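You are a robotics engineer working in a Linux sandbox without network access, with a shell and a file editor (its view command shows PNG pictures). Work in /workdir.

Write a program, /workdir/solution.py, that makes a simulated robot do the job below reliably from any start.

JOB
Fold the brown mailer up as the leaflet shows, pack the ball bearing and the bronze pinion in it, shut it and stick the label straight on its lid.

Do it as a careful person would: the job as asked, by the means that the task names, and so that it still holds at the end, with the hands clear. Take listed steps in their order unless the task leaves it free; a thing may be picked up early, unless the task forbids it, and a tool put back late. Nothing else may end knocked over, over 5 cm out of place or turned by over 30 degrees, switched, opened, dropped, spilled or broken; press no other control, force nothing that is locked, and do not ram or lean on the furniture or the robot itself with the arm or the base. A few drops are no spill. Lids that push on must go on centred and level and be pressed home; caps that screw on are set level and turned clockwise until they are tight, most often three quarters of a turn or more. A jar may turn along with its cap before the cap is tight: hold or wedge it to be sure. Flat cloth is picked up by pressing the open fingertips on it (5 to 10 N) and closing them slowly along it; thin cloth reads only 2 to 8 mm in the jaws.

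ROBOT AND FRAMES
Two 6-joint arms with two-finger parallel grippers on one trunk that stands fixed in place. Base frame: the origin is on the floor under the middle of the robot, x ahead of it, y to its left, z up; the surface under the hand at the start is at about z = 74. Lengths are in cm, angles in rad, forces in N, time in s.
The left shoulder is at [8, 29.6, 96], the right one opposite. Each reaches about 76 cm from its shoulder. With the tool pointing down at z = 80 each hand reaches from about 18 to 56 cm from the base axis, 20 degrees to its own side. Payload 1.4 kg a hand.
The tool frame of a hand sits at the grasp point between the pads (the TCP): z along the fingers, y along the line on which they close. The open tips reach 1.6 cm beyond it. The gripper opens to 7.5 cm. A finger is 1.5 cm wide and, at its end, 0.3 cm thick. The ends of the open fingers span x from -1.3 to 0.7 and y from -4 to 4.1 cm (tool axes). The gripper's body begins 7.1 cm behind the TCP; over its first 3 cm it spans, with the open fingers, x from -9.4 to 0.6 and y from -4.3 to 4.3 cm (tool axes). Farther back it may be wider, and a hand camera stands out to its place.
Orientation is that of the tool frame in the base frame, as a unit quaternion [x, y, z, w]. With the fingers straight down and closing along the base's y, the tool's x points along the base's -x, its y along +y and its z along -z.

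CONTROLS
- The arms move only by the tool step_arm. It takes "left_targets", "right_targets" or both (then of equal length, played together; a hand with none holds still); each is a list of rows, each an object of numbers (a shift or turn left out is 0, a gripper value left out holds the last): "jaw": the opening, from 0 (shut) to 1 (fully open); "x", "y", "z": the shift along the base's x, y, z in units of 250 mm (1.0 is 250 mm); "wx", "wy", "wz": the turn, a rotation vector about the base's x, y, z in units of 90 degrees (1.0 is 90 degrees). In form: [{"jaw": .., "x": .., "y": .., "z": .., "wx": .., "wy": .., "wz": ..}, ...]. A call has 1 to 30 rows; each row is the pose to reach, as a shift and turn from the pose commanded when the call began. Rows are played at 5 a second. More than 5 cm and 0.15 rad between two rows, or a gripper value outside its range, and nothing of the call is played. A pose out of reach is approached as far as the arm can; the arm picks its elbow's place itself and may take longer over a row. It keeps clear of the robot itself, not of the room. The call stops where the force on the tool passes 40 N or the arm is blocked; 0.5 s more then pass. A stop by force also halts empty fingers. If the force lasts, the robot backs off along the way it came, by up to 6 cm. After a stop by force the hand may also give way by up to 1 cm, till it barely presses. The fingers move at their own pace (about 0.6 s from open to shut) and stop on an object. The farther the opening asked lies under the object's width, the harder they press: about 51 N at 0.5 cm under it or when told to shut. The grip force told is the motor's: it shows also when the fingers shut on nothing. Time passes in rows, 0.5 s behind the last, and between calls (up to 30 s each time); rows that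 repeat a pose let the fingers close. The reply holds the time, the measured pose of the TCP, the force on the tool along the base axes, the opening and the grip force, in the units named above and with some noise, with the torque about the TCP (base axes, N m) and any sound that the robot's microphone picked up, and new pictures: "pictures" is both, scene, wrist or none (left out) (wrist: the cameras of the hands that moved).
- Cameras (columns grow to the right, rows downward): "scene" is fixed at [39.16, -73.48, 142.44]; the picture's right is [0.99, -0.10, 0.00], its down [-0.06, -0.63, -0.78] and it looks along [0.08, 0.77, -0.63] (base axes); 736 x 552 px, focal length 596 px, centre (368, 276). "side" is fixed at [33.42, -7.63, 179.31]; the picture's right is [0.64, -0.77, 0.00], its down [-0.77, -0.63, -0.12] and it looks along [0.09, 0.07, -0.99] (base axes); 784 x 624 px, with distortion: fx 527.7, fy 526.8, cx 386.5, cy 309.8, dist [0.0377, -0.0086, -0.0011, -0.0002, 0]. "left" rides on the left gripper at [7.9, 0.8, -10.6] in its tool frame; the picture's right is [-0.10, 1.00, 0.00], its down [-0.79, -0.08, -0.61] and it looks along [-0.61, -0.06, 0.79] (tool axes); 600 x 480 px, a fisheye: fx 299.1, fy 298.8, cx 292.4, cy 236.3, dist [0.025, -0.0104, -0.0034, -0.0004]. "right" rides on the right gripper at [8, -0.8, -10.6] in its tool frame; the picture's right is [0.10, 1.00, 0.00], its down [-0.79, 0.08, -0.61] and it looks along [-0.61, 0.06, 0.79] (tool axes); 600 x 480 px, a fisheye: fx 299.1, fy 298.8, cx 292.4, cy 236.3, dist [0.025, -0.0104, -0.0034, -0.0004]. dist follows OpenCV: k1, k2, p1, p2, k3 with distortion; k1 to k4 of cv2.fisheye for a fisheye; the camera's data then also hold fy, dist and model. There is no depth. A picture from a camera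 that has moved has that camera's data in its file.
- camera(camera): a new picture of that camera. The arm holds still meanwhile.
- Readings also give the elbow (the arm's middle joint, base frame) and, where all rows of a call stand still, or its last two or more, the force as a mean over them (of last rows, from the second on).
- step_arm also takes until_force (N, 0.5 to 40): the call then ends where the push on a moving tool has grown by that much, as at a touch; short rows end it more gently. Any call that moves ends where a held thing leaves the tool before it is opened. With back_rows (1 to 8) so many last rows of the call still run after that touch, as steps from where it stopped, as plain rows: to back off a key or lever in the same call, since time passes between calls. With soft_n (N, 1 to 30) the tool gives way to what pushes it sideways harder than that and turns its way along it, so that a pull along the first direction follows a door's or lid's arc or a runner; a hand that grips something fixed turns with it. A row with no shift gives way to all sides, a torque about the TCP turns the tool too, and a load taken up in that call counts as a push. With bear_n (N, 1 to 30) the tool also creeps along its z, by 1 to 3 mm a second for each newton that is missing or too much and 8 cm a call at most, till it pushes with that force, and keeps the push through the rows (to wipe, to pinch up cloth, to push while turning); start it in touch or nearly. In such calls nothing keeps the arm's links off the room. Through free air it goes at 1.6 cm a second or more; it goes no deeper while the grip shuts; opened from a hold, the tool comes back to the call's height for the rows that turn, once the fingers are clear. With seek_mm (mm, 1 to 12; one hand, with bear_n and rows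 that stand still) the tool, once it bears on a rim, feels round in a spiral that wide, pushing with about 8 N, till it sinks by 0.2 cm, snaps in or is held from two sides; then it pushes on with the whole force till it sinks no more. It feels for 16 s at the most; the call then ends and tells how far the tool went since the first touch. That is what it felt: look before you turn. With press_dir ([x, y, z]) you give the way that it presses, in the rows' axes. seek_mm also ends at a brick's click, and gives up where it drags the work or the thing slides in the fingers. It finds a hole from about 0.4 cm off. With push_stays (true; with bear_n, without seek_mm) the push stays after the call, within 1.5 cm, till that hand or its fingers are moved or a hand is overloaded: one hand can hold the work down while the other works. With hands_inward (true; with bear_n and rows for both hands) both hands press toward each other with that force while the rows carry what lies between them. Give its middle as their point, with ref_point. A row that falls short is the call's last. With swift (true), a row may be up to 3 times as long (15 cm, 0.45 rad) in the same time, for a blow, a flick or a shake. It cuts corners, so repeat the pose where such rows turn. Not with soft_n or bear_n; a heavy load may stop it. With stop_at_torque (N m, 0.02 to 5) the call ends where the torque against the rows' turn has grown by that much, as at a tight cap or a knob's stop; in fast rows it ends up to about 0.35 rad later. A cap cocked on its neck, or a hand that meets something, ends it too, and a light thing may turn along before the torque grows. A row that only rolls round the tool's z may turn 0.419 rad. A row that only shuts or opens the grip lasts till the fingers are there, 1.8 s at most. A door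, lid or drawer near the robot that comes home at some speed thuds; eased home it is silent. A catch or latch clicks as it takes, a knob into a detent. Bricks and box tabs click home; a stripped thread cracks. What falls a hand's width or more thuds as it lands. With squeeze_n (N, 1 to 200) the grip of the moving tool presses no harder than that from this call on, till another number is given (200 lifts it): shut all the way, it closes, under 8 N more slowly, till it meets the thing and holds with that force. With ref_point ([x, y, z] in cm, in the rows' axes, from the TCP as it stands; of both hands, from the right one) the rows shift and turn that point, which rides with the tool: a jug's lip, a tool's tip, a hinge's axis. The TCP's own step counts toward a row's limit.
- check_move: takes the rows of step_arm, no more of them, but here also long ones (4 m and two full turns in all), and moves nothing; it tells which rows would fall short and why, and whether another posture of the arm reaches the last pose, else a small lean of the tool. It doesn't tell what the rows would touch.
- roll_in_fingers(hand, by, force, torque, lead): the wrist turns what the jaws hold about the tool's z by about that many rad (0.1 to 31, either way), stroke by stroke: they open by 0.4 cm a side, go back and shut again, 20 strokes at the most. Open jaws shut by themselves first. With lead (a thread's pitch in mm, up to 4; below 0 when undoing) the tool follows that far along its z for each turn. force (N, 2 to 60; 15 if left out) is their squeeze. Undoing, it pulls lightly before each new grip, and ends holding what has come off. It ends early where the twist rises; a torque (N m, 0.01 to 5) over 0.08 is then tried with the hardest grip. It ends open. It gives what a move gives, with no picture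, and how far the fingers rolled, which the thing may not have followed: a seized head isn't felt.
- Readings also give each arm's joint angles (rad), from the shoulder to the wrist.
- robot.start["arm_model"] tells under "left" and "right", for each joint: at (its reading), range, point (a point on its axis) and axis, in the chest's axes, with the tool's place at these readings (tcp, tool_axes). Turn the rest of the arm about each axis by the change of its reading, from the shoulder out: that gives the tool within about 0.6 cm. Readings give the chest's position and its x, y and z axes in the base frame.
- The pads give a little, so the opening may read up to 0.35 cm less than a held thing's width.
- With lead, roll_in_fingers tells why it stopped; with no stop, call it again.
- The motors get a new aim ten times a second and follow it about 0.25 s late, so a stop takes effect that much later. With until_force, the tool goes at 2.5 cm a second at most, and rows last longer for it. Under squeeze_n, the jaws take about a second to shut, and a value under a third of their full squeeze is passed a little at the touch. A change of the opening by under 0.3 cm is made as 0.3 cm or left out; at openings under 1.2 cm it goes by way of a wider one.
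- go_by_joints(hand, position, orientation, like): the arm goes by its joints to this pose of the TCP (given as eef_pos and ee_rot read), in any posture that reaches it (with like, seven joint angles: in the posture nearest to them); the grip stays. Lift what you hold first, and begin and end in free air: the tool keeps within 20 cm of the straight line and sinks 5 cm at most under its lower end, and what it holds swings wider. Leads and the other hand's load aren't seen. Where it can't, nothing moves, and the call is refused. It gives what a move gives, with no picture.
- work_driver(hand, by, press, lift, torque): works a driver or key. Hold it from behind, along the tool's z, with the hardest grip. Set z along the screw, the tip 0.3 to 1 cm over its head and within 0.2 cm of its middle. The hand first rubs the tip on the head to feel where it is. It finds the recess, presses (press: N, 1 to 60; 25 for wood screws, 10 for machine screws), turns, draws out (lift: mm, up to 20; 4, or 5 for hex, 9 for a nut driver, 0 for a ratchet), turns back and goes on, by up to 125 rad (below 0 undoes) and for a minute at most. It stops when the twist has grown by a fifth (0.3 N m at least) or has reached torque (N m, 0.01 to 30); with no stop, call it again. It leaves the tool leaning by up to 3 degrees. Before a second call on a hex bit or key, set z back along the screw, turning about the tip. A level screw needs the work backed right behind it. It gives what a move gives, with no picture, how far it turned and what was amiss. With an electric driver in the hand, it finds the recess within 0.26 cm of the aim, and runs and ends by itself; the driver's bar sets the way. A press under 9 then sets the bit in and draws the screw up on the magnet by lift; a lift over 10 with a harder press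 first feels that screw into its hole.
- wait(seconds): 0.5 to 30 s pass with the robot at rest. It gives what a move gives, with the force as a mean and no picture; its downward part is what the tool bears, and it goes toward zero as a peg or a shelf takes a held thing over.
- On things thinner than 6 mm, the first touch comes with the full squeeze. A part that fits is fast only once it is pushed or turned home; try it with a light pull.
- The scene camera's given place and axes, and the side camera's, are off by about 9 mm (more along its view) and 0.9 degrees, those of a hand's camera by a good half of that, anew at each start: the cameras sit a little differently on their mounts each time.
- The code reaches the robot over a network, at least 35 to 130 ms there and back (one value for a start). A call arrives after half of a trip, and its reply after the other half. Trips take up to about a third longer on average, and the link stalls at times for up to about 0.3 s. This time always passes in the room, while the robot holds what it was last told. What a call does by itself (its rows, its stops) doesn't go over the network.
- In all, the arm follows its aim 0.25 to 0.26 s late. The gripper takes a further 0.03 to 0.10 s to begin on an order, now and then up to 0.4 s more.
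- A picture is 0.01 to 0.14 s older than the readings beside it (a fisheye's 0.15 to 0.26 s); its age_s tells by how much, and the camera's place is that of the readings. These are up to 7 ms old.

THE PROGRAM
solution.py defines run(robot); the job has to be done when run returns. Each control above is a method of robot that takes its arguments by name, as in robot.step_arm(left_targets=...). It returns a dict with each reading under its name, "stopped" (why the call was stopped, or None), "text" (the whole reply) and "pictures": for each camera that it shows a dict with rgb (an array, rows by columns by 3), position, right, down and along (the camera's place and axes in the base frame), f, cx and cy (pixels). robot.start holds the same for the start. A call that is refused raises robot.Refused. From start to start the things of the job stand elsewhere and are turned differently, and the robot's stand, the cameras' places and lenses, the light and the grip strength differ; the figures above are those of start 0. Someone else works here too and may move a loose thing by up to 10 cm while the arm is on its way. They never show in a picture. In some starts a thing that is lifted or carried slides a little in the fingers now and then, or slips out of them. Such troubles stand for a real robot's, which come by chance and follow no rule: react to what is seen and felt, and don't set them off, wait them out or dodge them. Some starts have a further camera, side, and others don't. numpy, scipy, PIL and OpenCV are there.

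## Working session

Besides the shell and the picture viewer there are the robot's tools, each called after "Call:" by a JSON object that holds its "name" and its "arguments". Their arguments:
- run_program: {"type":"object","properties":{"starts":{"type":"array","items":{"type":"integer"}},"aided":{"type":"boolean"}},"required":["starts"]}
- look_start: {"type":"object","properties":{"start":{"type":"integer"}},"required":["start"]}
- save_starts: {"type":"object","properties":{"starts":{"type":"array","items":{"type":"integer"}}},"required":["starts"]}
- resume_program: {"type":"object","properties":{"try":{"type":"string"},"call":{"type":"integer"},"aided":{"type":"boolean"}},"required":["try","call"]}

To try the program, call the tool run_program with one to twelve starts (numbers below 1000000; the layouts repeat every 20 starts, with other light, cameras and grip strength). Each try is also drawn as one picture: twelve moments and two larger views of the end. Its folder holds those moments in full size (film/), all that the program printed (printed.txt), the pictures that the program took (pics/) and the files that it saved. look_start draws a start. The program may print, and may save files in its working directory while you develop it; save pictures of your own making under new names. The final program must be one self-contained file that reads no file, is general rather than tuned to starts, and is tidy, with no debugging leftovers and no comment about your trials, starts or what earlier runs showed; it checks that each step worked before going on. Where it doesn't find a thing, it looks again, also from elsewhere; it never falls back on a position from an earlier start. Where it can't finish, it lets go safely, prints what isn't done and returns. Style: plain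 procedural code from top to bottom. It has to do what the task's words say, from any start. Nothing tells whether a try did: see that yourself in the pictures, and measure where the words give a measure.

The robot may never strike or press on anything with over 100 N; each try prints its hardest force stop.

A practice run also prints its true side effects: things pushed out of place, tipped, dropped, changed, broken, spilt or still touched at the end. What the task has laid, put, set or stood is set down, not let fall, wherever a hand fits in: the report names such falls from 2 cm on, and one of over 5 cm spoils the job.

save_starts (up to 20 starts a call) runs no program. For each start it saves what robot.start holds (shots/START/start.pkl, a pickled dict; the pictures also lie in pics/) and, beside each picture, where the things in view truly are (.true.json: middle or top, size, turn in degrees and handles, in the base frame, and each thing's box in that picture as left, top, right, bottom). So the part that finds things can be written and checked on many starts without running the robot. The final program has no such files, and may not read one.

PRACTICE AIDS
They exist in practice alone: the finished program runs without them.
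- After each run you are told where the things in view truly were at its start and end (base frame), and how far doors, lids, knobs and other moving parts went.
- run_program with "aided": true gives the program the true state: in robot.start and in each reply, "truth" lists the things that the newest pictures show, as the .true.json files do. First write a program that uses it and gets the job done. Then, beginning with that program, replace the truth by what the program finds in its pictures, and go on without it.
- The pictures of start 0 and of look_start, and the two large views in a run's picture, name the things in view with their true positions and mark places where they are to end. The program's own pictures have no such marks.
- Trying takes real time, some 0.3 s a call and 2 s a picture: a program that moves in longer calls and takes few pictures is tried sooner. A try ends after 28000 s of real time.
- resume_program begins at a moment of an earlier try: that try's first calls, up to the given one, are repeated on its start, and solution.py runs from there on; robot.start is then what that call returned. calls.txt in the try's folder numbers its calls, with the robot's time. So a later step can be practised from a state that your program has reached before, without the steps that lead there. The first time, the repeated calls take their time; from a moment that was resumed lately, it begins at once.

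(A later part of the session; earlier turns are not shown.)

```bash
cd /workdir && cat my/lib4.py
```

```text
import re, numpy as np, cv2, json, time, pickle
from scipy.spatial.transform import Rotation as Rot
np.set_printoptions(precision=2, suppress=True, linewidth=200)
DOWN = np.diag([-1.0, 1.0, -1.0]); J=[0,1,3,4,5,6]; HANDS=('left','right')
S = {'shown':{}}; ARM={}
TIP=np.array([0.1,0,1.6])
FRICTION=np.radians([.25,.75,.57,.48,.42,.36]); PLAY=np.radians([.3,0,0,0,0,0.]); CAL2=dict(left=[0,1.85,-1.95,2.05,1.7,-.75],right=[-.35,1.2,-1.25,2.1,1.35,.75])
def rot(a, t):
    K = np.array([[0,-a[2],a[1]],[a[2],0,-a[0]],[-a[1],a[0],0]])
    return np.eye(3)+np.sin(t)*K+(1-np.cos(t))*K@K
def rz(d): return rot((0,0,1),np.radians(d))
def ry(d): return rot((0,1,0),np.radians(d))
def rx(d): return rot((1,0,0),np.radians(d))
def logm(R): return Rot.from_matrix(R).as_rotvec()
def ori(az, tilt, roll=0): return rz(az)@ry(-tilt)@DOWN@rz(roll)
def fk(a,q):
    R=np.eye(3); t=np.zeros(3); P=[];X=[]
    for i in range(6):
        P.append(R@a['pt'][i]+t); X.append(R@a['ax'][i])
        Ri=rot(a['ax'][i],q[i]-a['at'][i]); t=t+R@(a['pt'][i]-Ri@a['pt'][i]); R=R@Ri
    return R@a['tcp']+t, R@a['R'], np.array(P), np.array(X)
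def ik(a,p,R,q,it=25):
    for _ in range(it):
        pp,RR,P,X=fk(a,q)
        e=np.r_[p-pp,20*logm(R@RR.T)]
        if np.linalg.norm(e)<5e-3: break
        Jm=np.vstack([np.cross(X,pp-P).T,20*X.T])
        d=np.linalg.solve(Jm.T@Jm+.3*np.eye(6),Jm.T@e); d*=min(1,.4/np.abs(d).max())
        q=np.clip(q+d,a['rng'][:,0]+.06,a['rng'][:,1]-.06)
    return q,np.linalg.norm(e)
KP=np.array([80,80,80,10,10,10.])
def give(a,q,F):
    p,R,P,X=fk(a,q); return (np.cross(X,p+R@a['tip']-P)@F[:3]+X@F[3:])/100/KP
def readq(h,r=None): return np.array((r or S['last'])[h+'_joint angles'])[J]
class Count:
    def __init__(s,r): s.r=r; s.start=r.start
    def __getattr__(s,n):
        def f(**k): S['calls']+=1; return getattr(s.r,n)(**k)
        return f
def stages(robot,cal,todo):
    if RESUME:
        st=pickle.loads(RESUME); ARM.update(st['ARM']); S.update(st['S']); S.update(robot=Count(robot),last=robot.start,log=[],track=[])
        if S.get('dry'): robot.put({h:ARM[h]['cmd'] for h in HANDS},{h:ARM[h].get('jaw',1) for h in HANDS})
    else: init(robot,cal); S['stage']=0
    marks={}
    try:
        for i,f in enumerate(todo):
            if i<S['stage']: continue
            print('==',i,f[0].__name__,*f[1:2],'@',S['calls']); f[0](*f[1:]); S['stage']=i+1
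            marks[i+1]=(S['calls'],pickle.dumps(dict(ARM=ARM,S={k:S[k] for k in('box','true','calls','n','stage','ang')})))
    finally:
        if not S.get('dry'): pickle.dump(marks,open('marks.pkl','wb')); dump()
def init(robot,cal=None):
    S['robot'] = Count(robot); S['calls']=0; st=S['last'] = robot.start; S['n']=0; S['ang'] = {}; S['log']=[]; S['track']=[]
    for h in HANDS:
        m=st['arm_model'][h]; c=np.array(st['chest position']); ax=np.array(m['axis'])[J]
        a=ARM[h]=dict(at=np.array(m['at'])[J],rng=np.array(m['range'])[J],pt=np.array(m['point'])[J]+c,ax=ax/np.linalg.norm(ax,axis=1)[:,None],tcp=np.array(m['tcp'])+c,R=Rot.from_matrix(np.array(m['tool_axes']).T).as_matrix())
        a['off']=np.radians(cal[h]) if cal else np.zeros(6); a['tip']=TIP; sync(h)
    see(st, True)
def sync(h):
    a=ARM[h]; a['cmd']=readq(h); a['aim']=a['cmd']+a['off']; a['way']=np.zeros(6); a['F']=np.zeros(6)
SHORT={'front wall':'F','back wall':'B','left front ear':'lfe','right front ear':'rfe','left back ear':'lbe','right back ear':'rbe','left outer wall':'lo','left wall top':'lt','left inner wall':'li','right outer wall':'ro','right wall top':'rt','right inner wall':'ri','lid':'LID','left lid wing':'lw','right lid wing':'rw','tuck flap':'tuck'}
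def see(r, setbox=False):
    T = {t['name']: t for t in r.get('truth', [])}
    S['T']=T
    if not T: return
    s=''
    if 'brown mailer' in T:
        m=T['brown mailer']; S['true']=(np.array(m['centre'][:2]+[74.0]), m['yaw']+90)
        if setbox: S['box']=S['true']
        s=f"{m['centre']} {m['yaw']+90:.0f} t{m['tilt']} "
    for n,t in T.items():
        if 'now' in t and n[13:] in SHORT:
            S['ang'][SHORT[n[13:]]]=t['now']
            if abs(t['now']-S['shown'].get(n,0))>1.5: S['shown'][n]=t['now']; s+=f"{SHORT[n[13:]]}={t['now']:.0f} "
    if S.get('say',1): print('   TRUE',s)
def B(u,v,z): return S['box'][0]+rz(S['box'][1])@np.array([u,v,z],float)
def BO(az,tilt,roll=0): return rz(S['box'][1])@ori(az,tilt,roll)
def tobox(p): return rz(-S['box'][1])@(p-S['box'][0])
def tipat(h,q):
    p,R,_,_=fk(ARM[h],q); return p+R@ARM[h]['tip'],R
def tipnow(h): return tipat(h,readq(h)+ARM[h]['off']-ARM[h]['way']*PLAY)
def go(left=None, right=None, step=3.0, turn=0.11, hold=0, quiet=False, **kw):
    """each hand: list of (tip point, R or None, jaw or None) way points, or one of them"""
    tg = {h: ([t] if isinstance(t,tuple) else t) for h, t in (('left', left), ('right', right)) if t is not None}
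    K=max(len(t) for t in tg.values()); seq={h:[] for h in tg}
    cur={h:tipat(h,ARM[h]['aim'])+(ARM[h]['F'],) for h in tg}; qs={h:(ARM[h]['aim'],ARM[h]['way']) for h in tg}
    for k in range(K):
        n=1; nxt={}
        for h,t in tg.items():
            w=tuple(t[min(k,len(t)-1)])+(None,None,None); p=np.array(w[0],float); R=cur[h][1] if w[1] is None else w[1]
            F=np.zeros(6) if w[3] is None else np.r_[w[3],0,0,0.][:6]; nxt[h]=(p,R,w[2],F); n=max(n,int(np.ceil(np.linalg.norm((F-cur[h][2])[:3])/5)))
            n=max(n,int(np.ceil(np.linalg.norm(p-cur[h][0])/step-1e-2)),int(np.ceil(np.linalg.norm(logm(R@cur[h][1].T))/turn)))
        for h in tg:
            a=ARM[h]; (p0,R0,F0),(p,R,j,F)=cur[h],nxt[h]; w=logm(R@R0.T)
            for i in range(1,n+1):
                Ri=Rot.from_rotvec(w*i/n).as_matrix()@R0
                q,e=ik(a,p0+(p-p0)*i/n-Ri@a['tip'],Ri,qs[h][0])
                if e>.2 and i==n: print('!! IK',h,tobox(p),round(e,1),np.degrees(q).round())
                way=np.clip(qs[h][1]+(q-qs[h][0])/np.radians(.4),-1,1); qs[h]=(q,way)
                ji=j if j is None or not S.get('ramp') or a.get('jaw') is None else a['jaw']+(j-a['jaw'])*i/n
                seq[h].append((q,way,q-a['off']+way*(FRICTION+PLAY)+give(a,q,F0+(F-F0)*i/n),ji))
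            cur[h]=(p,R,F)
            if j is not None: a['jaw']=j
    for h in tg: seq[h]+=[seq[h][-1]]*hold
    N=len(next(iter(seq.values()))); pics=kw.pop('pictures',None); b=0; odd=[]
    while b<N:
        rows={h:[] for h in tg}; prev={h:ARM[h]['cmd'] for h in tg}; idx=[]; P0={h:fk(ARM[h],prev[h]) for h in tg}
        for i in range(b,N):
            n=1
            for h in tg:
                p0,R0,_,_=fk(ARM[h],prev[h]); p,R,_,_=fk(ARM[h],seq[h][i][2])
                n=max(n,int(np.ceil(np.linalg.norm(p-p0)/4.3)),int(np.ceil(np.linalg.norm(logm(R@R0.T))/.135)))
            if len(idx)+n>30: break
            idx+=[i]*n
            for h in tg:
                q,way,c,j=seq[h][i]
                for k in range(n):
                    p,R,_,_=fk(ARM[h],prev[h]+(c-prev[h])*(k+1)/n)
                    row=dict(zip(('x','y','z','wx','wy','wz'),map(float,np.r_[(p-P0[h][0])/25,logm(R@P0[h][1].T)/(np.pi/2)])))
                    if j is not None: row['jaw']=float(j)
                    rows[h].append(row)
                prev[h]=c
        arg={h+'_targets':rows[h] for h in tg}
        if pics and idx[-1]==N-1: arg['pictures']=pics
        r=S['robot'].step_arm(**arg,**kw); S['last']=r; S['n']+=1
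        odd+=[f'{k}: {v}'[:150] for k,v in r.items() if isinstance(v,str) and k not in('text','stopped')]
        short=r['stopped'] or any('reach' in k or 'short' in str(v) for k,v in r.items() if k!='text' and isinstance(v,str))
        if short:
            for h in tg: sync(h)
            if 'left the tool' not in str(short): break
            b=idx[min(len(idx),int(re.search(r'row (\d+)',short).group(1)))-1]; short=None
        else:
            b=idx[-1]+1
            for h in tg: a=ARM[h]; a['aim'],a['way'],a['cmd'],_=seq[h][b-1]; a['F']=cur[h][2]
    if short and S.get('strict',1) and not kw.get('until_force'): print(odd); raise SystemExit
    if odd and quiet: print(S['calls'],*odd)
    for h in tg:
        p,R=tipnow(h)
        if (quiet is not True and quiet!=1 and quiet!=h) or short: print(S['calls'],h[0],tobox(cur[h][0]).round(1),'got',tobox(p).round(1),'F',r[h+'_force'],*([r[h+'_ft_torque']] if S.get('torque') else []),*([r[h+'_width']] if r[h+'_width'] else []),*odd)
    if r['pictures']: see(r); keep(r)
    return r
def keep(r):
    S['log'].append({**{k:v for k,v in r.items() if k!='text'},'way':{h:ARM[h]['way'] for h in HANDS}})
def snap(*cams):
    for c in cams:
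        r=S['robot'].camera(camera=c); S['n']+=1; see(r); keep({**S['last'],**r})
    return r
def dump():
    pickle.dump(dict(start=S['robot'].start,log=S['log'],track=S['track']),open('log.pkl','wb'))
MIR=np.diag([1.,-1,1])
def cs(t): return np.cos(np.radians(t)),np.sin(np.radians(t))
def W(k,p,R,jaw=0,side=0,F=(0,0,0),M=(0,0,0)):
    """way point in the box frame, written for the left hand and mirrored for k=-1; side picks the fingertip that goes to p"""
    p,F,M=(np.array(x,float) for x in(p,F,M)); d=R[:,1]*side*3.75*jaw; p=p-d; M=M+np.cross(d,F)
    if k<0: p,F,M,R=MIR@p,MIR@F,-MIR@M,MIR@R@MIR
    Z=rz(S['box'][1]); return (S['box'][0]+Z@p,Z@R,jaw,np.r_[Z@F,Z@M])
def G(k,own=None,other=None,**kw):
    kw.setdefault('quiet',1)
    return go(**{('left' if k>0 else 'right'):own,('right' if k>0 else 'left'):other},**kw)
def FR(t,phi=0): return ori(0,90-t,90)@ry(-phi)
def rebox(): 
    if not S.get('dry'): S['box']=S['true']
def hold(k,u,v,n=25,R=ori(-90,38,-90)): return [W(k,(u,v,2.5),R),W(k,(u,v,.3),R),W(k,(u,v,.1),R,F=(0,0,-n))]
def unhold(k,u,v,z=3,R=ori(-90,38,-90)): return [W(k,(u,v,.3),R),W(k,(u,v,z),R)]
```

```bash
cd /workdir && cat my/st.py my/mk.py my/dry.py
```

```text
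def drag(x,y,yaw,n=9,mu=.55):
    R=ori(-75,20,-75)
    def both(z,F=(0,0,0)): return dict(own=W(1,(0,9,z),R,F=F),other=W(-1,(0,9,z),R,F=F))
    G(1,**both(5)); G(1,**both(.3)); a=both(0,(0,0,-n)); G(1,**a,hold=1)
    S['box']=(np.array([x,y,74.]),yaw); b=both(0); path={}
    for h in a:
        d=b[h][0]-a[h][0]; F=d/np.linalg.norm(d)*mu*n+[0,0,-n]; path[h]=[(a[h][0],None,0,F),(b[h][0],b[h][1],0,F)]
    G(1,**path,step=.6,hold=1); G(1,**both(0)); G(1,**both(5),pictures='scene'); rebox()
def front():
    v=4.5; R=FR(60)
    G(1,W(1,(-12.6,v,6),R,1,-1),hold(-1,9.5,1.5)[0])
    G(1,[W(1,(-12.6,v,-1.5),R,1,-1),W(1,(-11.2,v,-1.5),R,1,-1)],hold(-1,9.5,1.5,25)[1:])
    def big(t,k=1):
        c,s=cs(t); f=k*np.interp(t,[0,8],[1.5,2]); return W(1,np.array([5.9-17.7*c,v,17.7*s])+R[:,2]*2,R,1,-1,(f*s+1.3*c,0,f*c-1.3*s))
    G(1,[big(t) for t in np.arange(0,56,5)],hold=1,pictures='scene')
    G(1,[big(t,.3) for t in np.arange(50,-1,-5)]+[W(1,(-11.4,v,-1.5),R,1,-1)],hold=1)
    G(1,None,unhold(-1,9.5,1.5,4)+[W(-1,(1.3,1.5,4),ori(-90,38,-90))]+hold(-1,1.3,1.5,27),pictures='scene'); rebox()
    def arc(t,k=1):
        c,s=cs(t); R=FR(np.interp(t,[60,120],[60,80]),np.interp(t,[20,55],[0,28]))
        f=k*np.interp(t,[0,10,60,120,180],[3,5,5.5,4.5,4.5]); rad=k*np.interp(t,[0,40,90,130,180],[2,0,0,2,0])
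        p=np.array([-5.9-6.1*c,v,6.1*s])+FR(60)[:,2]*np.interp(t,[0,60],[1.8,1.3]) if t<60 else (-5.9-4.8*c-.3*s,v,4.8*s+.15-.3*c)
        return W(1,p,R,1,-1,(f*s+rad*c,0,f*c-rad*s))
    G(1,[W(1,(-12.6,v,-1.5),R,1,-1),W(1,(-11.2,v,-1.5),R,1,-1)]+[arc(x) for x in np.arange(0,181,5)])
    G(1,arc(180,3.5),hold=3,pictures='scene')
    G(1,[arc(t,0) for t in np.arange(170,69,-10)]+[W(1,(-9,v,9),FR(85,25),0)],pictures='scene'); rebox()
def mix(t,T,V): return np.array([np.interp(t,T,x) for x in np.array(V,float).T])
def back():
    H=ori(-25,25,-25)
    def at(t,k=1,r1=None,slide=0):
        c,s=cs(t); n=np.array([-s,0,c]); R=ori(*mix(t,[13,45,75,100,112,148,160],[(-66,56,-75),(-78,55,-75),(-100,48,-75),(-120,38,-75),(-125,35,-80),(-125,22,-80),(-120,15,-80)]))
        r,v,d,o=mix(t,[75,95,120],[(19.3,7.7,2.2,.8),(18.5,5,0,.5),(15,2,0,.4)])
        if r1: r,v,d,o=r1,np.interp(r1,[5,15],[-2,2]),0,.4
        return W(1,np.array([5.9+r*c,v,r*s+.15])+R[:,2]*d-n*o,R,0,0,(n-slide*np.array([c,0,s]))*k*np.interp(t,[10,30,130,160],[10,22,28,45])/r)
    def off(w,d): return (w[0]+rz(S['box'][1])@d,w[1],w[2])
    G(1,[W(1,(-2,14,14),ori(-40,30,20)),off(at(13),(0,4,5))],unhold(-1,1.3,1.5,10)+[W(-1,(1,19,9),H)])
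    G(1,off(at(13),(0,4,-1.4)),hold(-1,1,19,25,H)); G(1,off(at(13),(0,0,-1.4)))
    G(1,[at(t) for t in range(15,121,5)])
    G(1,[at(122,1,r,.6) for r in np.arange(14.5,4.4,-1)],hold=1)
    G(1,[at(t,1,4.5) for t in range(125,163,3)])
    G(1,at(164,2.5,4.5),hold=2,pictures='scene')
    G(1,[at(t,.3,4.5) for t in range(155,119,-5)]+[at(t,0,r) for t,r in((115,8),(110,12),(100,16),(90,18))]+[at(t,0) for t in(80,75)]+[W(1,(11,12,20),ori(-80,35,-70))],pictures='scene')
PIN=FR(87,38)
def grip(k,z=3,jaw=0,n=0): return W(k,(-6.1,4,z),PIN,jaw,0,(0,0,-n))
def pinch(k):
    G(k,[W(k,(-4,14,13),ori(-10,20,50),.6),grip(k,9,.6)])
    G(k,grip(k,3,.6)); S['ramp']=0; G(k,grip(k),hold=4); S['ramp']=1; G(k,grip(k,3,0,12),quiet=0)
def unpinch(k):
    G(k,grip(k)); G(k,grip(k,3,.5),hold=3); G(k,[W(k,(-6.1,7.5,8.5),PIN,.5),W(k,(-4,16,14),PIN,.5)],pictures='scene'); rebox()
def leaveflap(): G(-1,unhold(-1,1,19,8,ori(-25,25,-25)))
def backear(k):
    def at(a,f=1,z=1.6):
        c,s=cs(a); R=ori(*mix(a,[-30,0,30,55,80,105,135,163],[(-110,35,-85),(-88,42,-70),(-70,50,-60),(-55,50,-55),(-40,50,-45),(-25,50,-30),(-25,50,-30),(-12,48,-25)]))
        return W(k,(6.05-4.4*s+.5*c,9+4.4*c+.5*s,z),R,0,0,np.array([-c,-s,0])*f*np.interp(a,[-30,30,160],[0,1.2,2]))
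    R=ori(-105,30,-85)
    G(k,[W(k,(11,16,12),R),W(k,(11.5,13,1.6),R)]); G(k,[at(a) for a in range(-30,61,10)])
    G(k,[at(a) for a in range(70,166,10)]+[at(164)],hold=1,pictures='both',quiet=0)
    G(k,[at(a,0) for a in range(150,59,-15)]+[W(k,(1,14,9),ori(-40,35,-20))],pictures='scene')
def frontear(k):
    R=FR(88,35); z=3.2
    def at(u,v,f=(0,0,0)): return W(k,(u,v,z),R,max(0,u+7.0)/7.5,1,f)
    G(k,[W(k,(-10.5,10,9),R),at(-10.5,10)])
    G(k,[at(-9,11,(1,1,0)),at(-7,12,(1.5,0,0)),at(-5,12,(1.5,0,0)),at(-3.3,11.3,(1,-1,0)),at(-2.7,9.5,(0,-1.5,0)),at(-2.7,6,(-.5,-1.5,0))],step=.7,hold=1)
    G(k,[at(-4.5,6),W(k,(-5.55,6,z),R,.19)],step=.5,hold=3,pictures='both',quiet=0)
    G(k,[at(-4.5,6),at(-2.7,6),at(-2.7,9),at(-2.7,11)],step=1,hold=1); G(k,W(k,(-2.7,11,9),R,.55,1),pictures='scene')
def test():
    R=ori(-115,38,-75)
    def at(t): c,s=cs(t); return W(1,(5.9+9*c+.4*s,5,9*s-.4*c),R,0,0,np.array([-s,0,c])*np.interp(t,[70,100],[0,1.3]))
    G(1,[W(1,(0,22,14),ori(-70,30,-30)),W(1,(17,20,14),R),W(1,(14,5,14),R),at(55)])
    for top in (80,95,115):
        G(1,[at(t) for t in range(60,top+1,5)],hold=1,pictures='scene'); G(1,[at(t) for t in range(top,59,-5)],hold=1,pictures='scene')
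EAR=ori(0,32,0)
def ears(k):
    R=ori(0,40,0)
    G(k,[W(k,(0,10,10),R,.5),W(k,(3.6,9.2,4),R,.5)]); G(k,W(k,(3.6,9.2,4),R,0),hold=5,squeeze_n=12,pictures='scene',quiet=0)
    G(k,[W(k,(2.6,9,3),R,0,0,(-.7,0,-1)),W(k,(1.8,9,1.8),R,0,0,(-1,0,-5))],step=.5,hold=1,pictures='scene',quiet=0)
    G(k,W(k,(1.8,9,1.8),R,.3),hold=2); G(k,W(k,(.6,9,2.3),EAR,.3),pictures='scene')
    G(k,W(k,(.6,9,2.3),EAR,0),hold=5,squeeze_n=8); G(k,W(k,(.6,9,1),EAR,0,0,(0,0,-8)),step=.3,hold=1,pictures='scene',quiet=0)
    G(k,W(k,(.6,9,1),EAR,0,0,(0,0,-10)),hold=3,squeeze_n=200,pictures='both',quiet=0)
def wall(k,held,HR,u=-1.5):
    def R(lean): return rx(-lean)@ori(0,25,0)
    def rise(t,f=1):
        c,s=cs(t); lean=45; r,d,o=mix(t,[45,75],[(12.7,2,.9),(11,0,.45)]); n=np.array([0,-s,c])
        return W(k,np.array([u,9.33+r*c,.14+r*s])+R(lean)[:,2]*d-n*o,R(lean),0,0,n*f*np.interp(t,[0,90],[8,19])/r)
    def roll(t):
        c,s=cs(t); h=np.array([u,9.33-.67*cs(t/2)[1],6.25+.67*cs(t/2)[0]]); n=np.array([0,-c,-s]); r=np.interp(t,[100,160],[4.5,3.8])
        p=h+r*np.array([0,-s,c])-.25*n; lean=np.interp(t,[0,60,110,155],[45,30,22,0]); w=(np.interp(t,[70,100],[10.6,9.5])-p[1])/cs(lean)[0]
        F=mix(t,[0,30,60,90,120,150,180],[(0,-3,0),(0,-3,-1.7),(0,-2.2,-3.2),(0,-1.5,-4),(0,-2,-3.3),(0,-3,-2),(0,-3,0)])
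        return W(k,p,R(lean),max(0,w)/7.5,-1,F)
    up=W(-k,np.add(held,(0,0,1.2)),rx(-6)@HR)
    G(k,[W(k,(u,24,12),R(30)),W(k,(u,25,1.2),R(45))],up); G(k,W(k,(u,20.3,1),R(45)),pictures='scene',quiet=0)
    G(k,[rise(t) for t in (12,15,20)],[W(-k,held,HR),W(-k,held,HR,0,0,(0,0,-6)),W(-k,held,HR,0,0,(0,0,-12))],pictures='scene')
    G(k,[rise(t) for t in range(25,91,5)],hold=1,pictures='scene',quiet=0)
    G(k,[roll(t) for t in range(0,91,6)],hold=1,pictures='scene',quiet=0)
    G(k,[roll(t) for t in range(95,171,5)],hold=1,pictures='scene',quiet=0)
def click(k,u=-1.5):
    R=ori(0,25,0)
    G(k,W(k,(u,9,2.7),R,0,0,(0,-1,0)),hold=6,pictures='both',quiet=0,squeeze_n=25)
    G(k,W(k,(u,9,2.7),R,0),hold=3,pictures='scene',quiet=0,squeeze_n=200)
    G(k,W(k,(u,9,2.7),R,.3),hold=3,pictures='both',quiet=0)
def run(robot):
    S['ramp']=1
    stages(robot,CAL2,[(drag,37.2,3.5,0),(front,),(back,),(leaveflap,),(pinch,-1),(backear,1),(frontear,1),(swap,),(backear,-1),(frontear,-1),(ears,-1),(unpinch,1),(wall,1,(.6,9,1),EAR),(click,1)])
def swap(): G(1,W(1,(-4,16,14),PIN,.6)); unpinch(-1); pinch(1)
#!/usr/bin/env python3
"""mk.py START [RUN STAGE]: builds solution.py from lib4.py + st.py (resuming before STAGE of RUN) and dry-runs it"""
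import sys,glob,pickle,subprocess
res=None
if len(sys.argv)>2:
    d=glob.glob('/workdir/runs/%03d_*'%int(sys.argv[2]))[0]; n,res=pickle.load(open(d+'/marks.pkl','rb'))[int(sys.argv[3])]; print('resume',d.split('/')[-1],'call',n)
open('/workdir/solution.py','w').write('RESUME=%r\n'%res+open('/workdir/my/lib4.py').read()+open('/workdir/my/st.py').read())
o=subprocess.run(['python3','/workdir/my/dry.py',sys.argv[1]],capture_output=True,text=True,cwd='/tmp')
print('\n'.join([l for l in o.stdout.split('\n') if '!!' in l][:14]),o.stderr[-600:])
"""dry run of solution.py against a robot that goes exactly where it is told"""
import sys,pickle,json,glob,numpy as np,importlib.util
from scipy.spatial.transform import Rotation as Rot
sys.path.insert(0,'/workdir/my'); import kin,geo
class Fake:
    class Refused(Exception): pass
    def __init__(s,n):
        s.start=pickle.load(open(f'/workdir/shots/{n}/start.pkl','rb')); s.A=kin.load(s.start)
        s.start['truth']=[t for f in glob.glob(f'/workdir/shots/{n}/pics/*.true.json') for t in json.load(open(f))['things']]
        s.q={h:np.array(s.start[h+'_joint angles'])[kin.J] for h in s.A}; s.t=0; s.jaw={h:1 for h in s.A}
    def put(s,q,j): s.q=dict(q); s.jaw=dict(j)
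    def reply(s):
        r={k:v for k,v in s.start.items() if k not in('truth','arm_model')}; r['pictures']={}
        for h in s.A: r[h+'_joint angles']=list(np.insert(s.q[h],2,0))
        return r
    def step_arm(s,**k):
        s.t+=1; hs=[h for h in s.A if h+'_targets' in k]; P0={h:kin.fk(s.A[h],s.q[h]) for h in hs}; last={h:np.zeros(6) for h in hs}; bad={}
        for i in range(len(k[hs[0]+'_targets'])):
            for h in hs:
                row=k[h+'_targets'][i]; s.jaw[h]=row.get('jaw',s.jaw[h])
                x=np.array([row[a] for a in('x','y','z','wx','wy','wz')])*np.r_[[25]*3,[np.pi/2]*3]
                if np.linalg.norm(x[:3]-last[h][:3])>5 or (Rot.from_rotvec(x[3:])*Rot.from_rotvec(last[h][3:]).inv()).magnitude()>.15: print('!! row too long',s.t,x-last[h])
                last[h]=x; s.q[h],e=kin.ik(s.A[h],P0[h][0]+x[:3],Rot.from_rotvec(x[3:]).as_matrix()@P0[h][1],s.q[h])
                if e>.3: bad[h+' range']=(-e,i,np.degrees(s.q[h]).round())
            if i%2 and i<len(k[hs[0]+'_targets'])-1: continue
            D={h:geo.parts(h,s.q[h],s.jaw[h],s.A[h]) for h in s.A}
            for h in hs:
                x=geo.platform(D[h])
                if x[0]<2.2 and x[0]<bad.get(h+' platform',(9,))[0]: bad[h+' platform']=(round(x[0],1),i,x[1])
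                for n,v in D[h].items():
                    if n[0]!='f' and v[:,2].min()<70: bad[h+' table']=(round(v[:,2].min()-74,1),i,n)
            x=geo.between(D['left'],D['right'])
            if x[0]<1.5 and x[0]<bad.get('arms',(9,))[0]: bad['arms']=(round(x[0],1),i,*x[1:])
        for n,v in bad.items(): print('!! call',m.S['calls'],n,*v)
        return s.reply()
    def camera(s,**k): return dict(pictures={},truth=[])
    def wait(s,**k): return s.reply()
spec=importlib.util.spec_from_file_location('sol','/workdir/solution.py'); m=importlib.util.module_from_spec(spec); spec.loader.exec_module(m)
m.dump=lambda:None; m.S['dry']=1
m.run(Fake(int(sys.argv[1])))
```

```bash
cd /workdir && python3 my/mk.py 2; cat my/srch.py; cat my/t11.py; cat my/geo.py
```

```text
!! call 8 right table -5.6 7 plate
!! IK left [ 7.96  5.62 18.13] 0.9 [ 13.  55.  43.  85.  46. -22.]
!! IK left [ 6.34  5.33 18.44] 1.6 [ 15.  53.  45.  85.  48. -24.]
!! IK left [ 4.79  5.   18.62] 2.0 [ 17.  51.  48.  85.  51. -27.]
!! IK left [ 3.28  4.4  17.76] 0.8 [ 19.  49.  53.  85.  53. -28.]
!! IK left [ 6.3   2.   18.15] 0.4 [ 19.  55.  42.  85.  48. -19.] 
from geo import *
import vis
def cloud(ang,box=(37,0,0),skip=()):
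    T=vis.frames(box,ang); P=[];N=[]
    g=np.stack(np.meshgrid(np.arange(-12,29.1,.6),np.arange(-22,22.1,.6)),-1).reshape(-1,2)
    for i,n in enumerate(vis.NAMES):
        if n in skip: continue
        q=np.r_[g[vis.inside(vis.PANELS[n][3],g)],vis.PTS[vis.OWN==i]]; P.append(np.c_[q,0*q[:,0]]@T[n][0].T+T[n][1]); N+=[n]*len(q)
    return cKDTree(np.concatenate(P)),np.array(N)
MIR=np.diag([1.,-1,1]); TIP=np.array([.1,0,1.6])
def place(h,p,R,jaw=0,side=0,x0=37):
    p=np.array(p,float)-R[:,1]*side*3.75*jaw
    if h=='right': p,R=MIR@p,MIR@R@MIR
    p=p+[x0,0,74]; a=ARMS[h]; q0=a['at'].copy(); q0[0]=.7 if h=='left' else -.7; q0[5]=0; q0[4]=1.57
    q,e=ik(a,p-R@TIP,R,q0)
    return q,e,parts(h,q,jaw,a)
def clear(D,C,fingers=None):
    out=[]
    for k,v in D.items():
        if k in('fm','fp'):
            if fingers is None: continue
            v=v[np.linalg.norm(v-v[:6].mean(0),axis=1)>fingers]
        d,i=C[0].query(v,distance_upper_bound=8); j=d.argmin(); out.append((min(d[j],8),k+'-'+(C[1][i[j]] if d[j]<8 else '')))
        if k not in('fm','fp'): out.append((np.where(v[:,0]>27,v[:,2]-74,9).min(),k+'-table'))
    x=platform(D); out.append((x[0]-1.5,x[1]+'-platform'))
    return min(out)
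def rate(R,steps,fingers=None):
    """steps: (p,jaw,side,cloud,other parts or None), for the left hand"""
    w=(9,'')
    for p,jaw,side,C,O in steps:
        q,e,D=place('left',p,R,jaw,side); m=np.degrees(np.abs(q-ARMS['left']['rng'].T).min())
        if e>.1: return (-1,'reach')
        w=min(w,clear(D,C,fingers),(m/4,'joint'))
        if O is not None: x=between(D,O); w=min(w,(x[0]-.5,x[1]+'-other '+x[2]))
        if w[0]<.5: break
    return w
def search(steps,az,tilt,roll,n=6,fingers=None,ok=lambda R:True):
    res=sorted(((rate(ori(a,t,r),steps,fingers),a,t,r) for a in az for t in tilt for r in roll if ok(ori(a,t,r))),reverse=True)
    for w,*o in res[:n]: print(o,round(w[0],1),w[1])
def cs(t): return np.cos(np.radians(t)),np.sin(np.radians(t))
def show(steps,fingers=None,h='left'):
    """steps: (tag,p,R,jaw,side,cloud,other)"""
    for tag,p,R,jaw,side,C,O in steps:
        q,e,D=place(h,p,R,jaw,side); c=clear(D,C,fingers); x=between(D,O) if O is not None else (9,'','')
        print(tag,np.round(p,1),'IK!'*int(e>.1),np.degrees(q).round().astype(int),round(c[0],1),c[1],'|',round(x[0],1),*x[1:])
def best(p,jaw,side,C,O,az,tilt,roll,n=5,fingers=2):
    res=sorted(((rate(ori(a,t,r),[(p,jaw,side,C,O)],fingers),a,t,r) for a in az for t in tilt for r in roll),reverse=True)
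    print(*[f'{o} {w[0]:.1f} {w[1]};' for w,*o in res[:n]])
def feeder(D,v0=19,u0=2):
    return min((np.linalg.norm(np.maximum(np.c_[37+u0-v[:,0],v0-v[:,1],v[:,2]-81.7],0),axis=1).min(),k+'-feeder') for k,v in D.items())
def score(p,R,jaw,side,C,O,fingers,fd):
    q,e,D=place('left',p,R,jaw,side)
    if e>.1: return (-1,'reach')
    w=min(clear(D,C,fingers),(np.degrees(np.abs(q-ARMS['left']['rng'].T).min())/5,'joint'))
    if fd: w=min(w,feeder(D,26,3),feeder(D,21.5,14))
    if O is not None and w[0]>.4: x=between(D,O); w=min(w,(x[0]-.7,x[1]+'-other '+x[2]))
    return w
def plan(steps,grid,fingers=2,fd=True,smooth=1/60,cap=1.6,make=lambda o:ori(*o)):
    """steps: (tag,p,jaw,side,cloud,other); best chain of orientations"""
    import multiprocessing as mp
    global job
    Rs=[make(o) for o in grid]
    def job(i): return [score(s[1],R,*s[2:],fingers,fd) for s in [steps[i]] for R in Rs]
    job.__qualname__='job'
    with mp.Pool(2) as P: sc=P.map(job,range(len(steps)),1)
    Q=Rot.from_matrix(Rs).as_quat(); d=np.degrees(2*np.arccos(np.clip(np.abs(Q@Q.T),0,1)))
    cost=[np.array([(cap-min(w[0],cap))**2+5*(w[0]<.5) for w in s]) for s in sc]; c=cost[0]; back=[]
    for k in cost[1:]: T=c[:,None]+(d*smooth)**2; back.append(T.argmin(0)); c=T.min(0)+k
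    j=[c.argmin()]
    for b in back[::-1]: j.append(b[j[-1]])
    for s,w,i in zip(steps,sc,j[::-1]): print(s[0],np.round(s[1],1),grid[i],round(w[i][0],1),w[i][1])
import itertools
def grid(*a): return list(itertools.product(*a))
def FR(t,phi=0): return ori(0,90-t,90)@ry(-phi)
from srch import *
A=dict(F=86,B=85,lfe=-36,rfe=-36,rbe=-25)
q,e,O=place('right',(-6.1,3,3),FR(87,33))
st=[]
for a in (-30,0,30,55,80,105,135,163):
    c,s=cs(a); st.append((a,(6.05-4.4*s+.7*c,9+4.4*c+.7*s,1.6),0,0,cloud({**A,'lbe':a+(12 if a<150 else 8)}),O))
plan(st,grid(range(-130,11,15),(20,30,40,50,60),range(-90,91,30)),fingers=1.5,cap=1.3)
"""offline clearance model of the arms"""
from kin import *
from scipy.spatial import cKDTree
def boxpts(lo,hi,s=1.0):
    g=np.stack(np.meshgrid(*[np.linspace(a,b,max(2,int(round((b-a)/s))+1)) for a,b in zip(lo,hi)]),-1).reshape(-1,3)
    return g[((g==lo)|(g==hi)).any(1)]
def cyl(a,b,r,s=1.3):
    a=np.array(a,float);b=np.array(b,float); d=b-a; L=np.linalg.norm(d); d/=L; x=np.cross(d,[.3,.5,.81]); x/=np.linalg.norm(x); y=np.cross(d,x)
    t=np.linspace(0,2*np.pi,int(6.3*r/s)+3)[:-1]; ring=np.cos(t)[:,None]*x+np.sin(t)[:,None]*y
    return np.concatenate([a+d*k+r*ring for k in np.linspace(0,L,int(L/s)+2)]+[e+ring*r*.5 for e in(a,b)])
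def finger(jaw,side):
    P=[]
    for z in np.r_[np.arange(1.6,-4.7,-.4),-4.7,-6]:
        x0=np.interp(z,[-6,-4.9,-4.5,-3.4,-1.6,.4,1.6],[-9.4,-9.4,-7.7,-5.7,-3.7,-1.7,-.45]); t=np.interp(z,[-4.7,-3.5,-2,-.5,1.6],[2.75,2.1,1.3,.6,.3])
        for x in np.linspace(x0,.65,int((.65-x0)/.6)+2):
            for y in (0,t): P.append((x,side*(3.75*jaw+y),z))
    return np.array(P)
def tool(h,jaw):
    k=1 if h=='left' else -1
    return dict(fm=finger(jaw,-1),fp=finger(jaw,1),plate=boxpts((-9.4,-4.3,-9.5),(.6,4.3,-6.5)),motor=cyl((-4.4,0,-9),(-4.4,0,-16),3),
      cam=np.r_[boxpts((7.6,.8*k-1.2,-12.9),(10,.8*k+1.2,-10.6)),np.linspace((0,0,-9),(8,.8*k,-11.7),8)])
TOOLS={}
def parts(h,q,jaw=0,a=None):
    p,R,P,X=fk(a or ARMS[h],q); key=(h,round(jaw,1))
    if key not in TOOLS: TOOLS[key]=tool(*key)
    D={k:v@R.T+p for k,v in TOOLS[key].items()}
    D['j5']=cyl(P[4]-X[4]*3,P[4]+X[4]*3,3); D['w']=cyl(P[3],P[4]-X[4]*4.5,2.5); D['j6']=cyl(P[5],P[5]+X[5]*4,3); D['j4']=cyl(P[3]-X[3]*3,P[3]+X[3]*3,3)
    u=P[3]-P[2]; u/=np.linalg.norm(u); n=np.cross(u,X[2]); n*=np.sign(n[2])
    D['fore']=cyl(P[2]+u*4+n*5,P[3]-u*3,2.8,2)
    return D
def platform(D):
    return min((np.linalg.norm(np.maximum(np.c_[v[:,0]-15,v[:,2]-84],0),axis=1).min(),k) for k,v in D.items())
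def between(A,Bb):
    names=np.concatenate([[k]*len(v) for k,v in Bb.items()]); t=cKDTree(np.concatenate(list(Bb.values()))); best=(99,'','')
    for k,v in A.items():
        d,i=t.query(v,distance_upper_bound=12); j=d.argmin()
        if d[j]<best[0]: best=(d[j],k,names[i[j]])
    return best
```

```bash
cd /workdir && sed -i 's/\[(-66,56,-75),(-78,55,-75),(-100,48,-75),(-120,38,-75),(-125,35,-80),(-125,22,-80),(-120,15,-80)\]/[(-66,56,-75),(-76,54,-75),(-88,44,-72),(-105,34,-72),(-118,32,-78),(-125,22,-80),(-120,15,-80)]/' my/st.py && python3 my/mk.py 2
```

```text
!! call 8 right table -5.6 7 plate 
```

Call:
{"name": "run_program", "arguments": {"starts": [2], "aided": true}}

```text
start 2: the program ran to its end; ended at 195 s after 74 calls; force stops 0; side effects: rp box is still touched; rp box right front ear is still touched; rp box right back ear is still touched; rp box left inner is still touched; picture: runs/036_start2/film.png
truly, at the start (base frame, cm): brown mailer middle [43.0, -0.7, 74.1], turned -83.0 degrees; ball bearing middle [45.4, 35.4, 76.0], turned -93.0 degrees; brown mailer inside top [43.4, -0.7, 74.3], turned -83.0 degrees; bronze pinion middle [55.4, 35.0, 76.0], turned -93.0 degrees; label middle [47.3, -33.3, 81.5], turned -70.0 degrees; brown mailer right front ear middle [35.6, -13.3, 74.1], turned to -0.0 degrees (shut 90.0, open 0.0); brown mailer front wall middle [34.1, -1.8, 74.1], turned to 0.0 degrees (shut 90.0, open 0.0); brown mailer right outer wall middle [44.4, -13.0, 74.1], turned to -0.0 degrees (shut 90.0, open 0.0); brown mailer right wall top middle [44.8, -16.4, 74.1], turned to 0.0 degrees (shut 90.0, open 0.0); brown mailer right inner wall middle [45.2, -19.7, 74.1], turned to 0.0 degrees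 (shut 90.0, open 0.0); brown mailer left front ear middle [32.9, 9.8, 74.1], turned to -0.0 degrees (shut 90.0, open 0.0); brown mailer right back ear middle [53.1, -11.2, 74.1], turned to 0.0 degrees (shut 90.0, open 0.0); brown mailer back wall middle [51.9, 0.3, 74.1], turned to -0.0 degrees (shut 90.0, open 0.0); brown mailer left outer wall middle [41.5, 11.6, 74.1], turned to -0.0 degrees (shut 90.0, open 0.0); label feeder middle [51.5, -31.7, 77.7], turned -70.0 degrees; brown mailer left wall top middle [41.1, 15.0, 74.1], turned to 0.0 degrees (shut 90.0, open 0.0)
truly, at the end (base frame, cm): brown mailer middle [37.6, 0.8, 74.1], turned -95.0 degrees; ball bearing middle [45.4, 35.4, 76.0], turned -93.0 degrees; brown mailer inside top [38.0, 0.7, 74.3], turned -95.0 degrees; bronze pinion middle [55.4, 35.0, 76.0], turned -93.0 degrees; label middle [47.3, -33.3, 81.5], turned -70.0 degrees; brown mailer right front ear middle [33.5, -7.8, 77.1], turned to 90.8 degrees (shut 90.0, open 0.0); brown mailer left front ear middle [35.0, 9.5, 77.1], turned to 101.9 degrees (shut 90.0, open 0.0); brown mailer right back ear middle [40.0, -8.4, 77.0], turned to 90.8 degrees (shut 90.0, open 0.0); brown mailer left inner wall middle [38.7, 12.6, 76.0], turned to 8.3 degrees (shut 90.0, open 0.0); brown mailer right outer wall middle [36.5, -11.6, 74.2], turned to 0.5 degrees (shut 90.0, open 0.0); brown mailer left outer wall middle [38.7, 13.1, 74.6], turned to 7.7 degrees (shut 90.0, open 0.0); brown mailer left wall top middle [38.9, 15.8, 75.1], turned to 148.6 degrees (shut 90.0, open 0.0); brown mailer right wall top middle [36.2, -14.9, 74.2], turned to -0.1 degrees (shut 90.0, open 0.0); brown mailer left back ear middle [41.6, 8.9, 77.0], turned to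 103.1 degrees (shut 90.0, open 0.0); brown mailer right inner wall middle [35.9, -18.3, 74.2], turned to 0.2 degrees (shut 90.0, open 0.0); brown mailer front wall middle [31.7, 1.3, 77.2], turned to 88.9 degrees (shut 90.0, open 0.0)
truly, parts that move: brown mailer right front ear turns from 90 (shut) to 0 (open) degrees: -0 at the start, -76.9 to 162.8 on the way, 90.8 at the end; brown mailer front wall turns from 90 (shut) to 0 (open) degrees: 0 at the start, 0 to 160.9 on the way, 88.9 at the end; brown mailer right outer wall turns from 90 (shut) to 0 (open) degrees: -0 at the start, -0.5 to 4 on the way, 0.5 at the end; brown mailer right wall top turns from 90 (shut) to 0 (open) degrees: 0 at the start, -0.3 to 0 on the way, -0.1 at the end; brown mailer right inner wall turns from 90 (shut) to 0 (open) degrees: 0 at the start, 0 to 0.4 on the way, 0.2 at the end; brown mailer left front ear turns from 90 (shut) to 0 (open) degrees: -0 at the start, -76.9 to 165.3 on the way, 101.9 at the end; brown mailer right back ear turns from 90 (shut) to 0 (open) degrees: 0 at the start, -28.5 to 167.3 on the way, 90.8 at the end; brown mailer back wall turns from 90 (shut) to 0 (open) degrees: -0 at the start, -0 to 149.7 on the way, 91.8 at the end
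 B=150 LID=2 rbe=-28 lbe=-28 
   TRUE [37.3, 3.2, 74.2] -1 t0 rbe=-13 lbe=-13 B=84 
== 3 leaveflap @ 23
== 4 pinch -1 @ 24
28 r [-6.1 -4.   3. ] got [-6.5 -4.4  2.4] F [-0.5, -0.2, 12.3] 0.21
== 5 backear 1 @ 28
31 l [4.4 4.9 1.6] got [5.2 4.5 2.3] F [-2.1, 2.9, 2.9]
   TRUE [37.2, 3.2, 74.1] -1 t0 lbe=165 B=69 
   TRUE [37.2, 3.2, 74.2] -1 t0 lbe=85 
== 6 frontear 1 @ 32
35 l [-5.6  6.   3.2] got [-5.3  5.8  3.2] F [-0.6, -0.1, -0.5] 1.47
   TRUE [37.4, 3.1, 74.2] -2 t0 lfe=165 
   TRUE [37.4, 3.1, 74.1] -2 t0 lfe=88 
== 7 swap @ 37
   TRUE [37.3, 3.1, 74.1] -2 t0 
45 l [-6.1  4.   3. ] got [-6.3  4.2  2.6] F [-0.9, -0.5, 14.2] 0.21
== 8 backear -1 @ 45
48 r [ 4.4 -4.9  1.6] got [ 5.2 -4.4  2.4] F [-0.9, -1.0, 0.3]
   TRUE [37.2, 3.1, 74.2] -2 t0 rbe=167 
   TRUE [37.2, 3.1, 74.2] -2 t0 rbe=86 
== 9 frontear -1 @ 49
52 r [-5.5 -6.   3.2] got [-5.3 -5.8  3.3] F [-0.2, -0.7, -0.3] 1.45
   TRUE [37.3, 3.1, 74.2] -1 t0 rfe=163 
   TRUE [37.3, 3.1, 74.2] -1 t0 rfe=86 
== 10 ears -1 @ 54
56 r [ 3.6 -9.2  4. ] got [ 3.7 -9.   4. ] F [-1.9, -0.1, 0.0] 0.25
   TRUE [37.3, 3.1, 74.2] -2 t0 rbe=89 
57 r [ 1.8 -9.   1.8] got [ 2.  -9.   2.4] F [-0.9, -1.5, 11.0] 0.27
   TRUE [37.3, 3.1, 74.1] -2 t0 B=92 
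   TRUE [37.3, 3.1, 74.2] -2 t0 rfe=80 rbe=86 B=85 
61 r [ 0.6 -9.   1. ] got [ 0.2 -8.9  0.9] F [-0.2, 0.9, 8.8] 0.29
   TRUE [37.3, 3.1, 74.1] -2 t0 rfe=90 rbe=90 B=92 
62 r [ 0.6 -9.   1. ] got [ 0.1 -8.9  0.6] F [-0.2, 1.2, 9.3] 0.29
   TRUE [37.3, 3.1, 74.1] -2 t0 
== 11 unpinch 1 @ 62
   TRUE [37.3, 3.1, 74.2] -2 t0 
== 12 wall 1 @ 65
67 l [-1.5 20.3  1. ] got [-1.6 20.6  1. ] F [1.1, 3.7, -2.1]
   TRUE [37.5, 2.0, 76.1] -2 t5 rfe=93 rbe=93 
   TRUE [37.5, 2.5, 74.3] -5 t1 rfe=88 rbe=88 li=8 lt=9 lo=12 
69 l [-1.5  9.8 11.1] got [-1.  11.6 10.3] F [1.8, 8.1, 0.5]
   TRUE [37.4, 2.5, 74.8] -4 t4 li=-7 ro=4 lt=-6 lo=75 lbe=89 
70 l [-1.5  7.1  5.7] got [-1.1 13.6  4.2] F [-3.2, 19.2, 12.4] 5.96
   TRUE [37.6, -0.4, 74.1] -4 t0 rfe=91 rbe=90 ro=1 lt=72 li=-2 lo=34 F=89 
71 l [-1.5  8.6  2.6] got [-1.2  8.2  2.8] F [-1.1, 1.7, 4.0] 1.76
   TRUE [37.7, 0.1, 74.1] -5 t0 lfe=103 li=9 lo=10 lt=146 lbe=107 
== 13 click 1 @ 71
72 l [-1.5  9.   2.7] got [-1.3  8.5  2.8] F [0.9, -0.8, 0.3]
   TRUE [37.6, 0.7, 74.1] -5 t0 lfe=100 lo=8 lbe=101 
73 l [-1.5  9.   2.7] got [-1.3  8.7  2.7] F [-0.6, -0.1, 0.2]
   TRUE [37.6, 0.8, 74.1] -5 t0 lfe=98 lbe=99 
74 l [-1.5  9.   2.7] got [-1.3  9.3  2.7] F [0.5, -1.5, -0.2] 2.21
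   TRUE [37.6, 0.8, 74.1] -5 t0 lfe=102 lt=149 lbe=103
```

```bash
cd /workdir && ls runs/036_start2/pics | tail -30 && cat my/mont.py
```

```text
072_scene.json
072_scene.png
074_scene.json
074_scene.png
075_right.json
075_right.png
075_scene.json
075_scene.png
078_scene.json
078_scene.png
080_scene.json
080_scene.png
081_scene.json
081_scene.png
082_scene.json
082_scene.png
083_scene.json
083_scene.png
084_scene.json
084_scene.png
085_left.json
085_left.png
085_scene.json
085_scene.png
086_scene.json
086_scene.png
087_left.json
087_left.png
087_scene.json
087_scene.png
#!/usr/bin/env python3
"""mont.py RUN CAM [sel] [cols] [scale] [crop x0,y0,x1,y1] [gamma] -> my/a.png ; RUN = number or 'last'; CAM regex; sel python slice or list"""
import sys,glob,os,re,cv2,numpy as np
out='/workdir/my/a.png'
if os.path.exists(out): os.remove(out)
a=sys.argv[1:]+[None]*7
runs=sorted(glob.glob('/workdir/runs/*'),key=lambda p:int(os.path.basename(p).split('_')[0]))
run=runs[int(a[0].replace('last','-1'))] if a[0][0] in 'l-' else [r for r in runs if int(os.path.basename(r).split('_')[0])==int(a[0])][0]
if a[1]=='film': fs=sorted(glob.glob(run+'/film/*.png'))
elif a[1].startswith('own'): fs=sorted(f for f in glob.glob(run+'/**/*.jpg',recursive=True) if re.search(a[1][3:],os.path.basename(f)))
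else: fs=sorted(f for f in glob.glob(run+'/pics/*.png') if re.search(a[1],os.path.basename(f)))
print(run,len(fs))
if a[2] and a[2]!='-':
    fs=eval('fs[%s]'%a[2]) if ':' in a[2] else [fs[int(k)] for k in a[2].split(',')]
cols=int(a[3] or 3); sc=float(a[4] or 1); g=float(a[6] or 1)
ims=[]
for f in fs:
    im=cv2.imread(f)
    if re.search('pics/.*(left|right)',f): im=im[::-1,::-1].copy()
    if a[5] and a[5]!='-':
        x0,y0,x1,y1=map(int,a[5].split(',')); im=im[y0:y1,x0:x1]
    im=cv2.resize(im,None,fx=sc,fy=sc,interpolation=cv2.INTER_CUBIC if sc>1 else cv2.INTER_AREA)
    im=(255*(im/255.)**g).astype(np.uint8)
    cv2.putText(im,os.path.basename(f)[:-4],(4,16),0,.5,(0,255,255),1); ims.append(im)
H=max(i.shape[0] for i in ims); W=max(i.shape[1] for i in ims)
M=np.zeros((H*((len(ims)+cols-1)//cols),W*cols,3),np.uint8)
for k,im in enumerate(ims): M[k//cols*H:k//cols*H+im.shape[0],k%cols*W:k%cols*W+im.shape[1]]=im
cv2.imwrite(out,M); print(M.shape)
```

```bash
cd /workdir && python3 my/mont.py 36 scene -9: 3 1.4 200,110,560,370 .7
```

```text
/workdir/runs/036_start2 31
(1092, 1512, 3)
```

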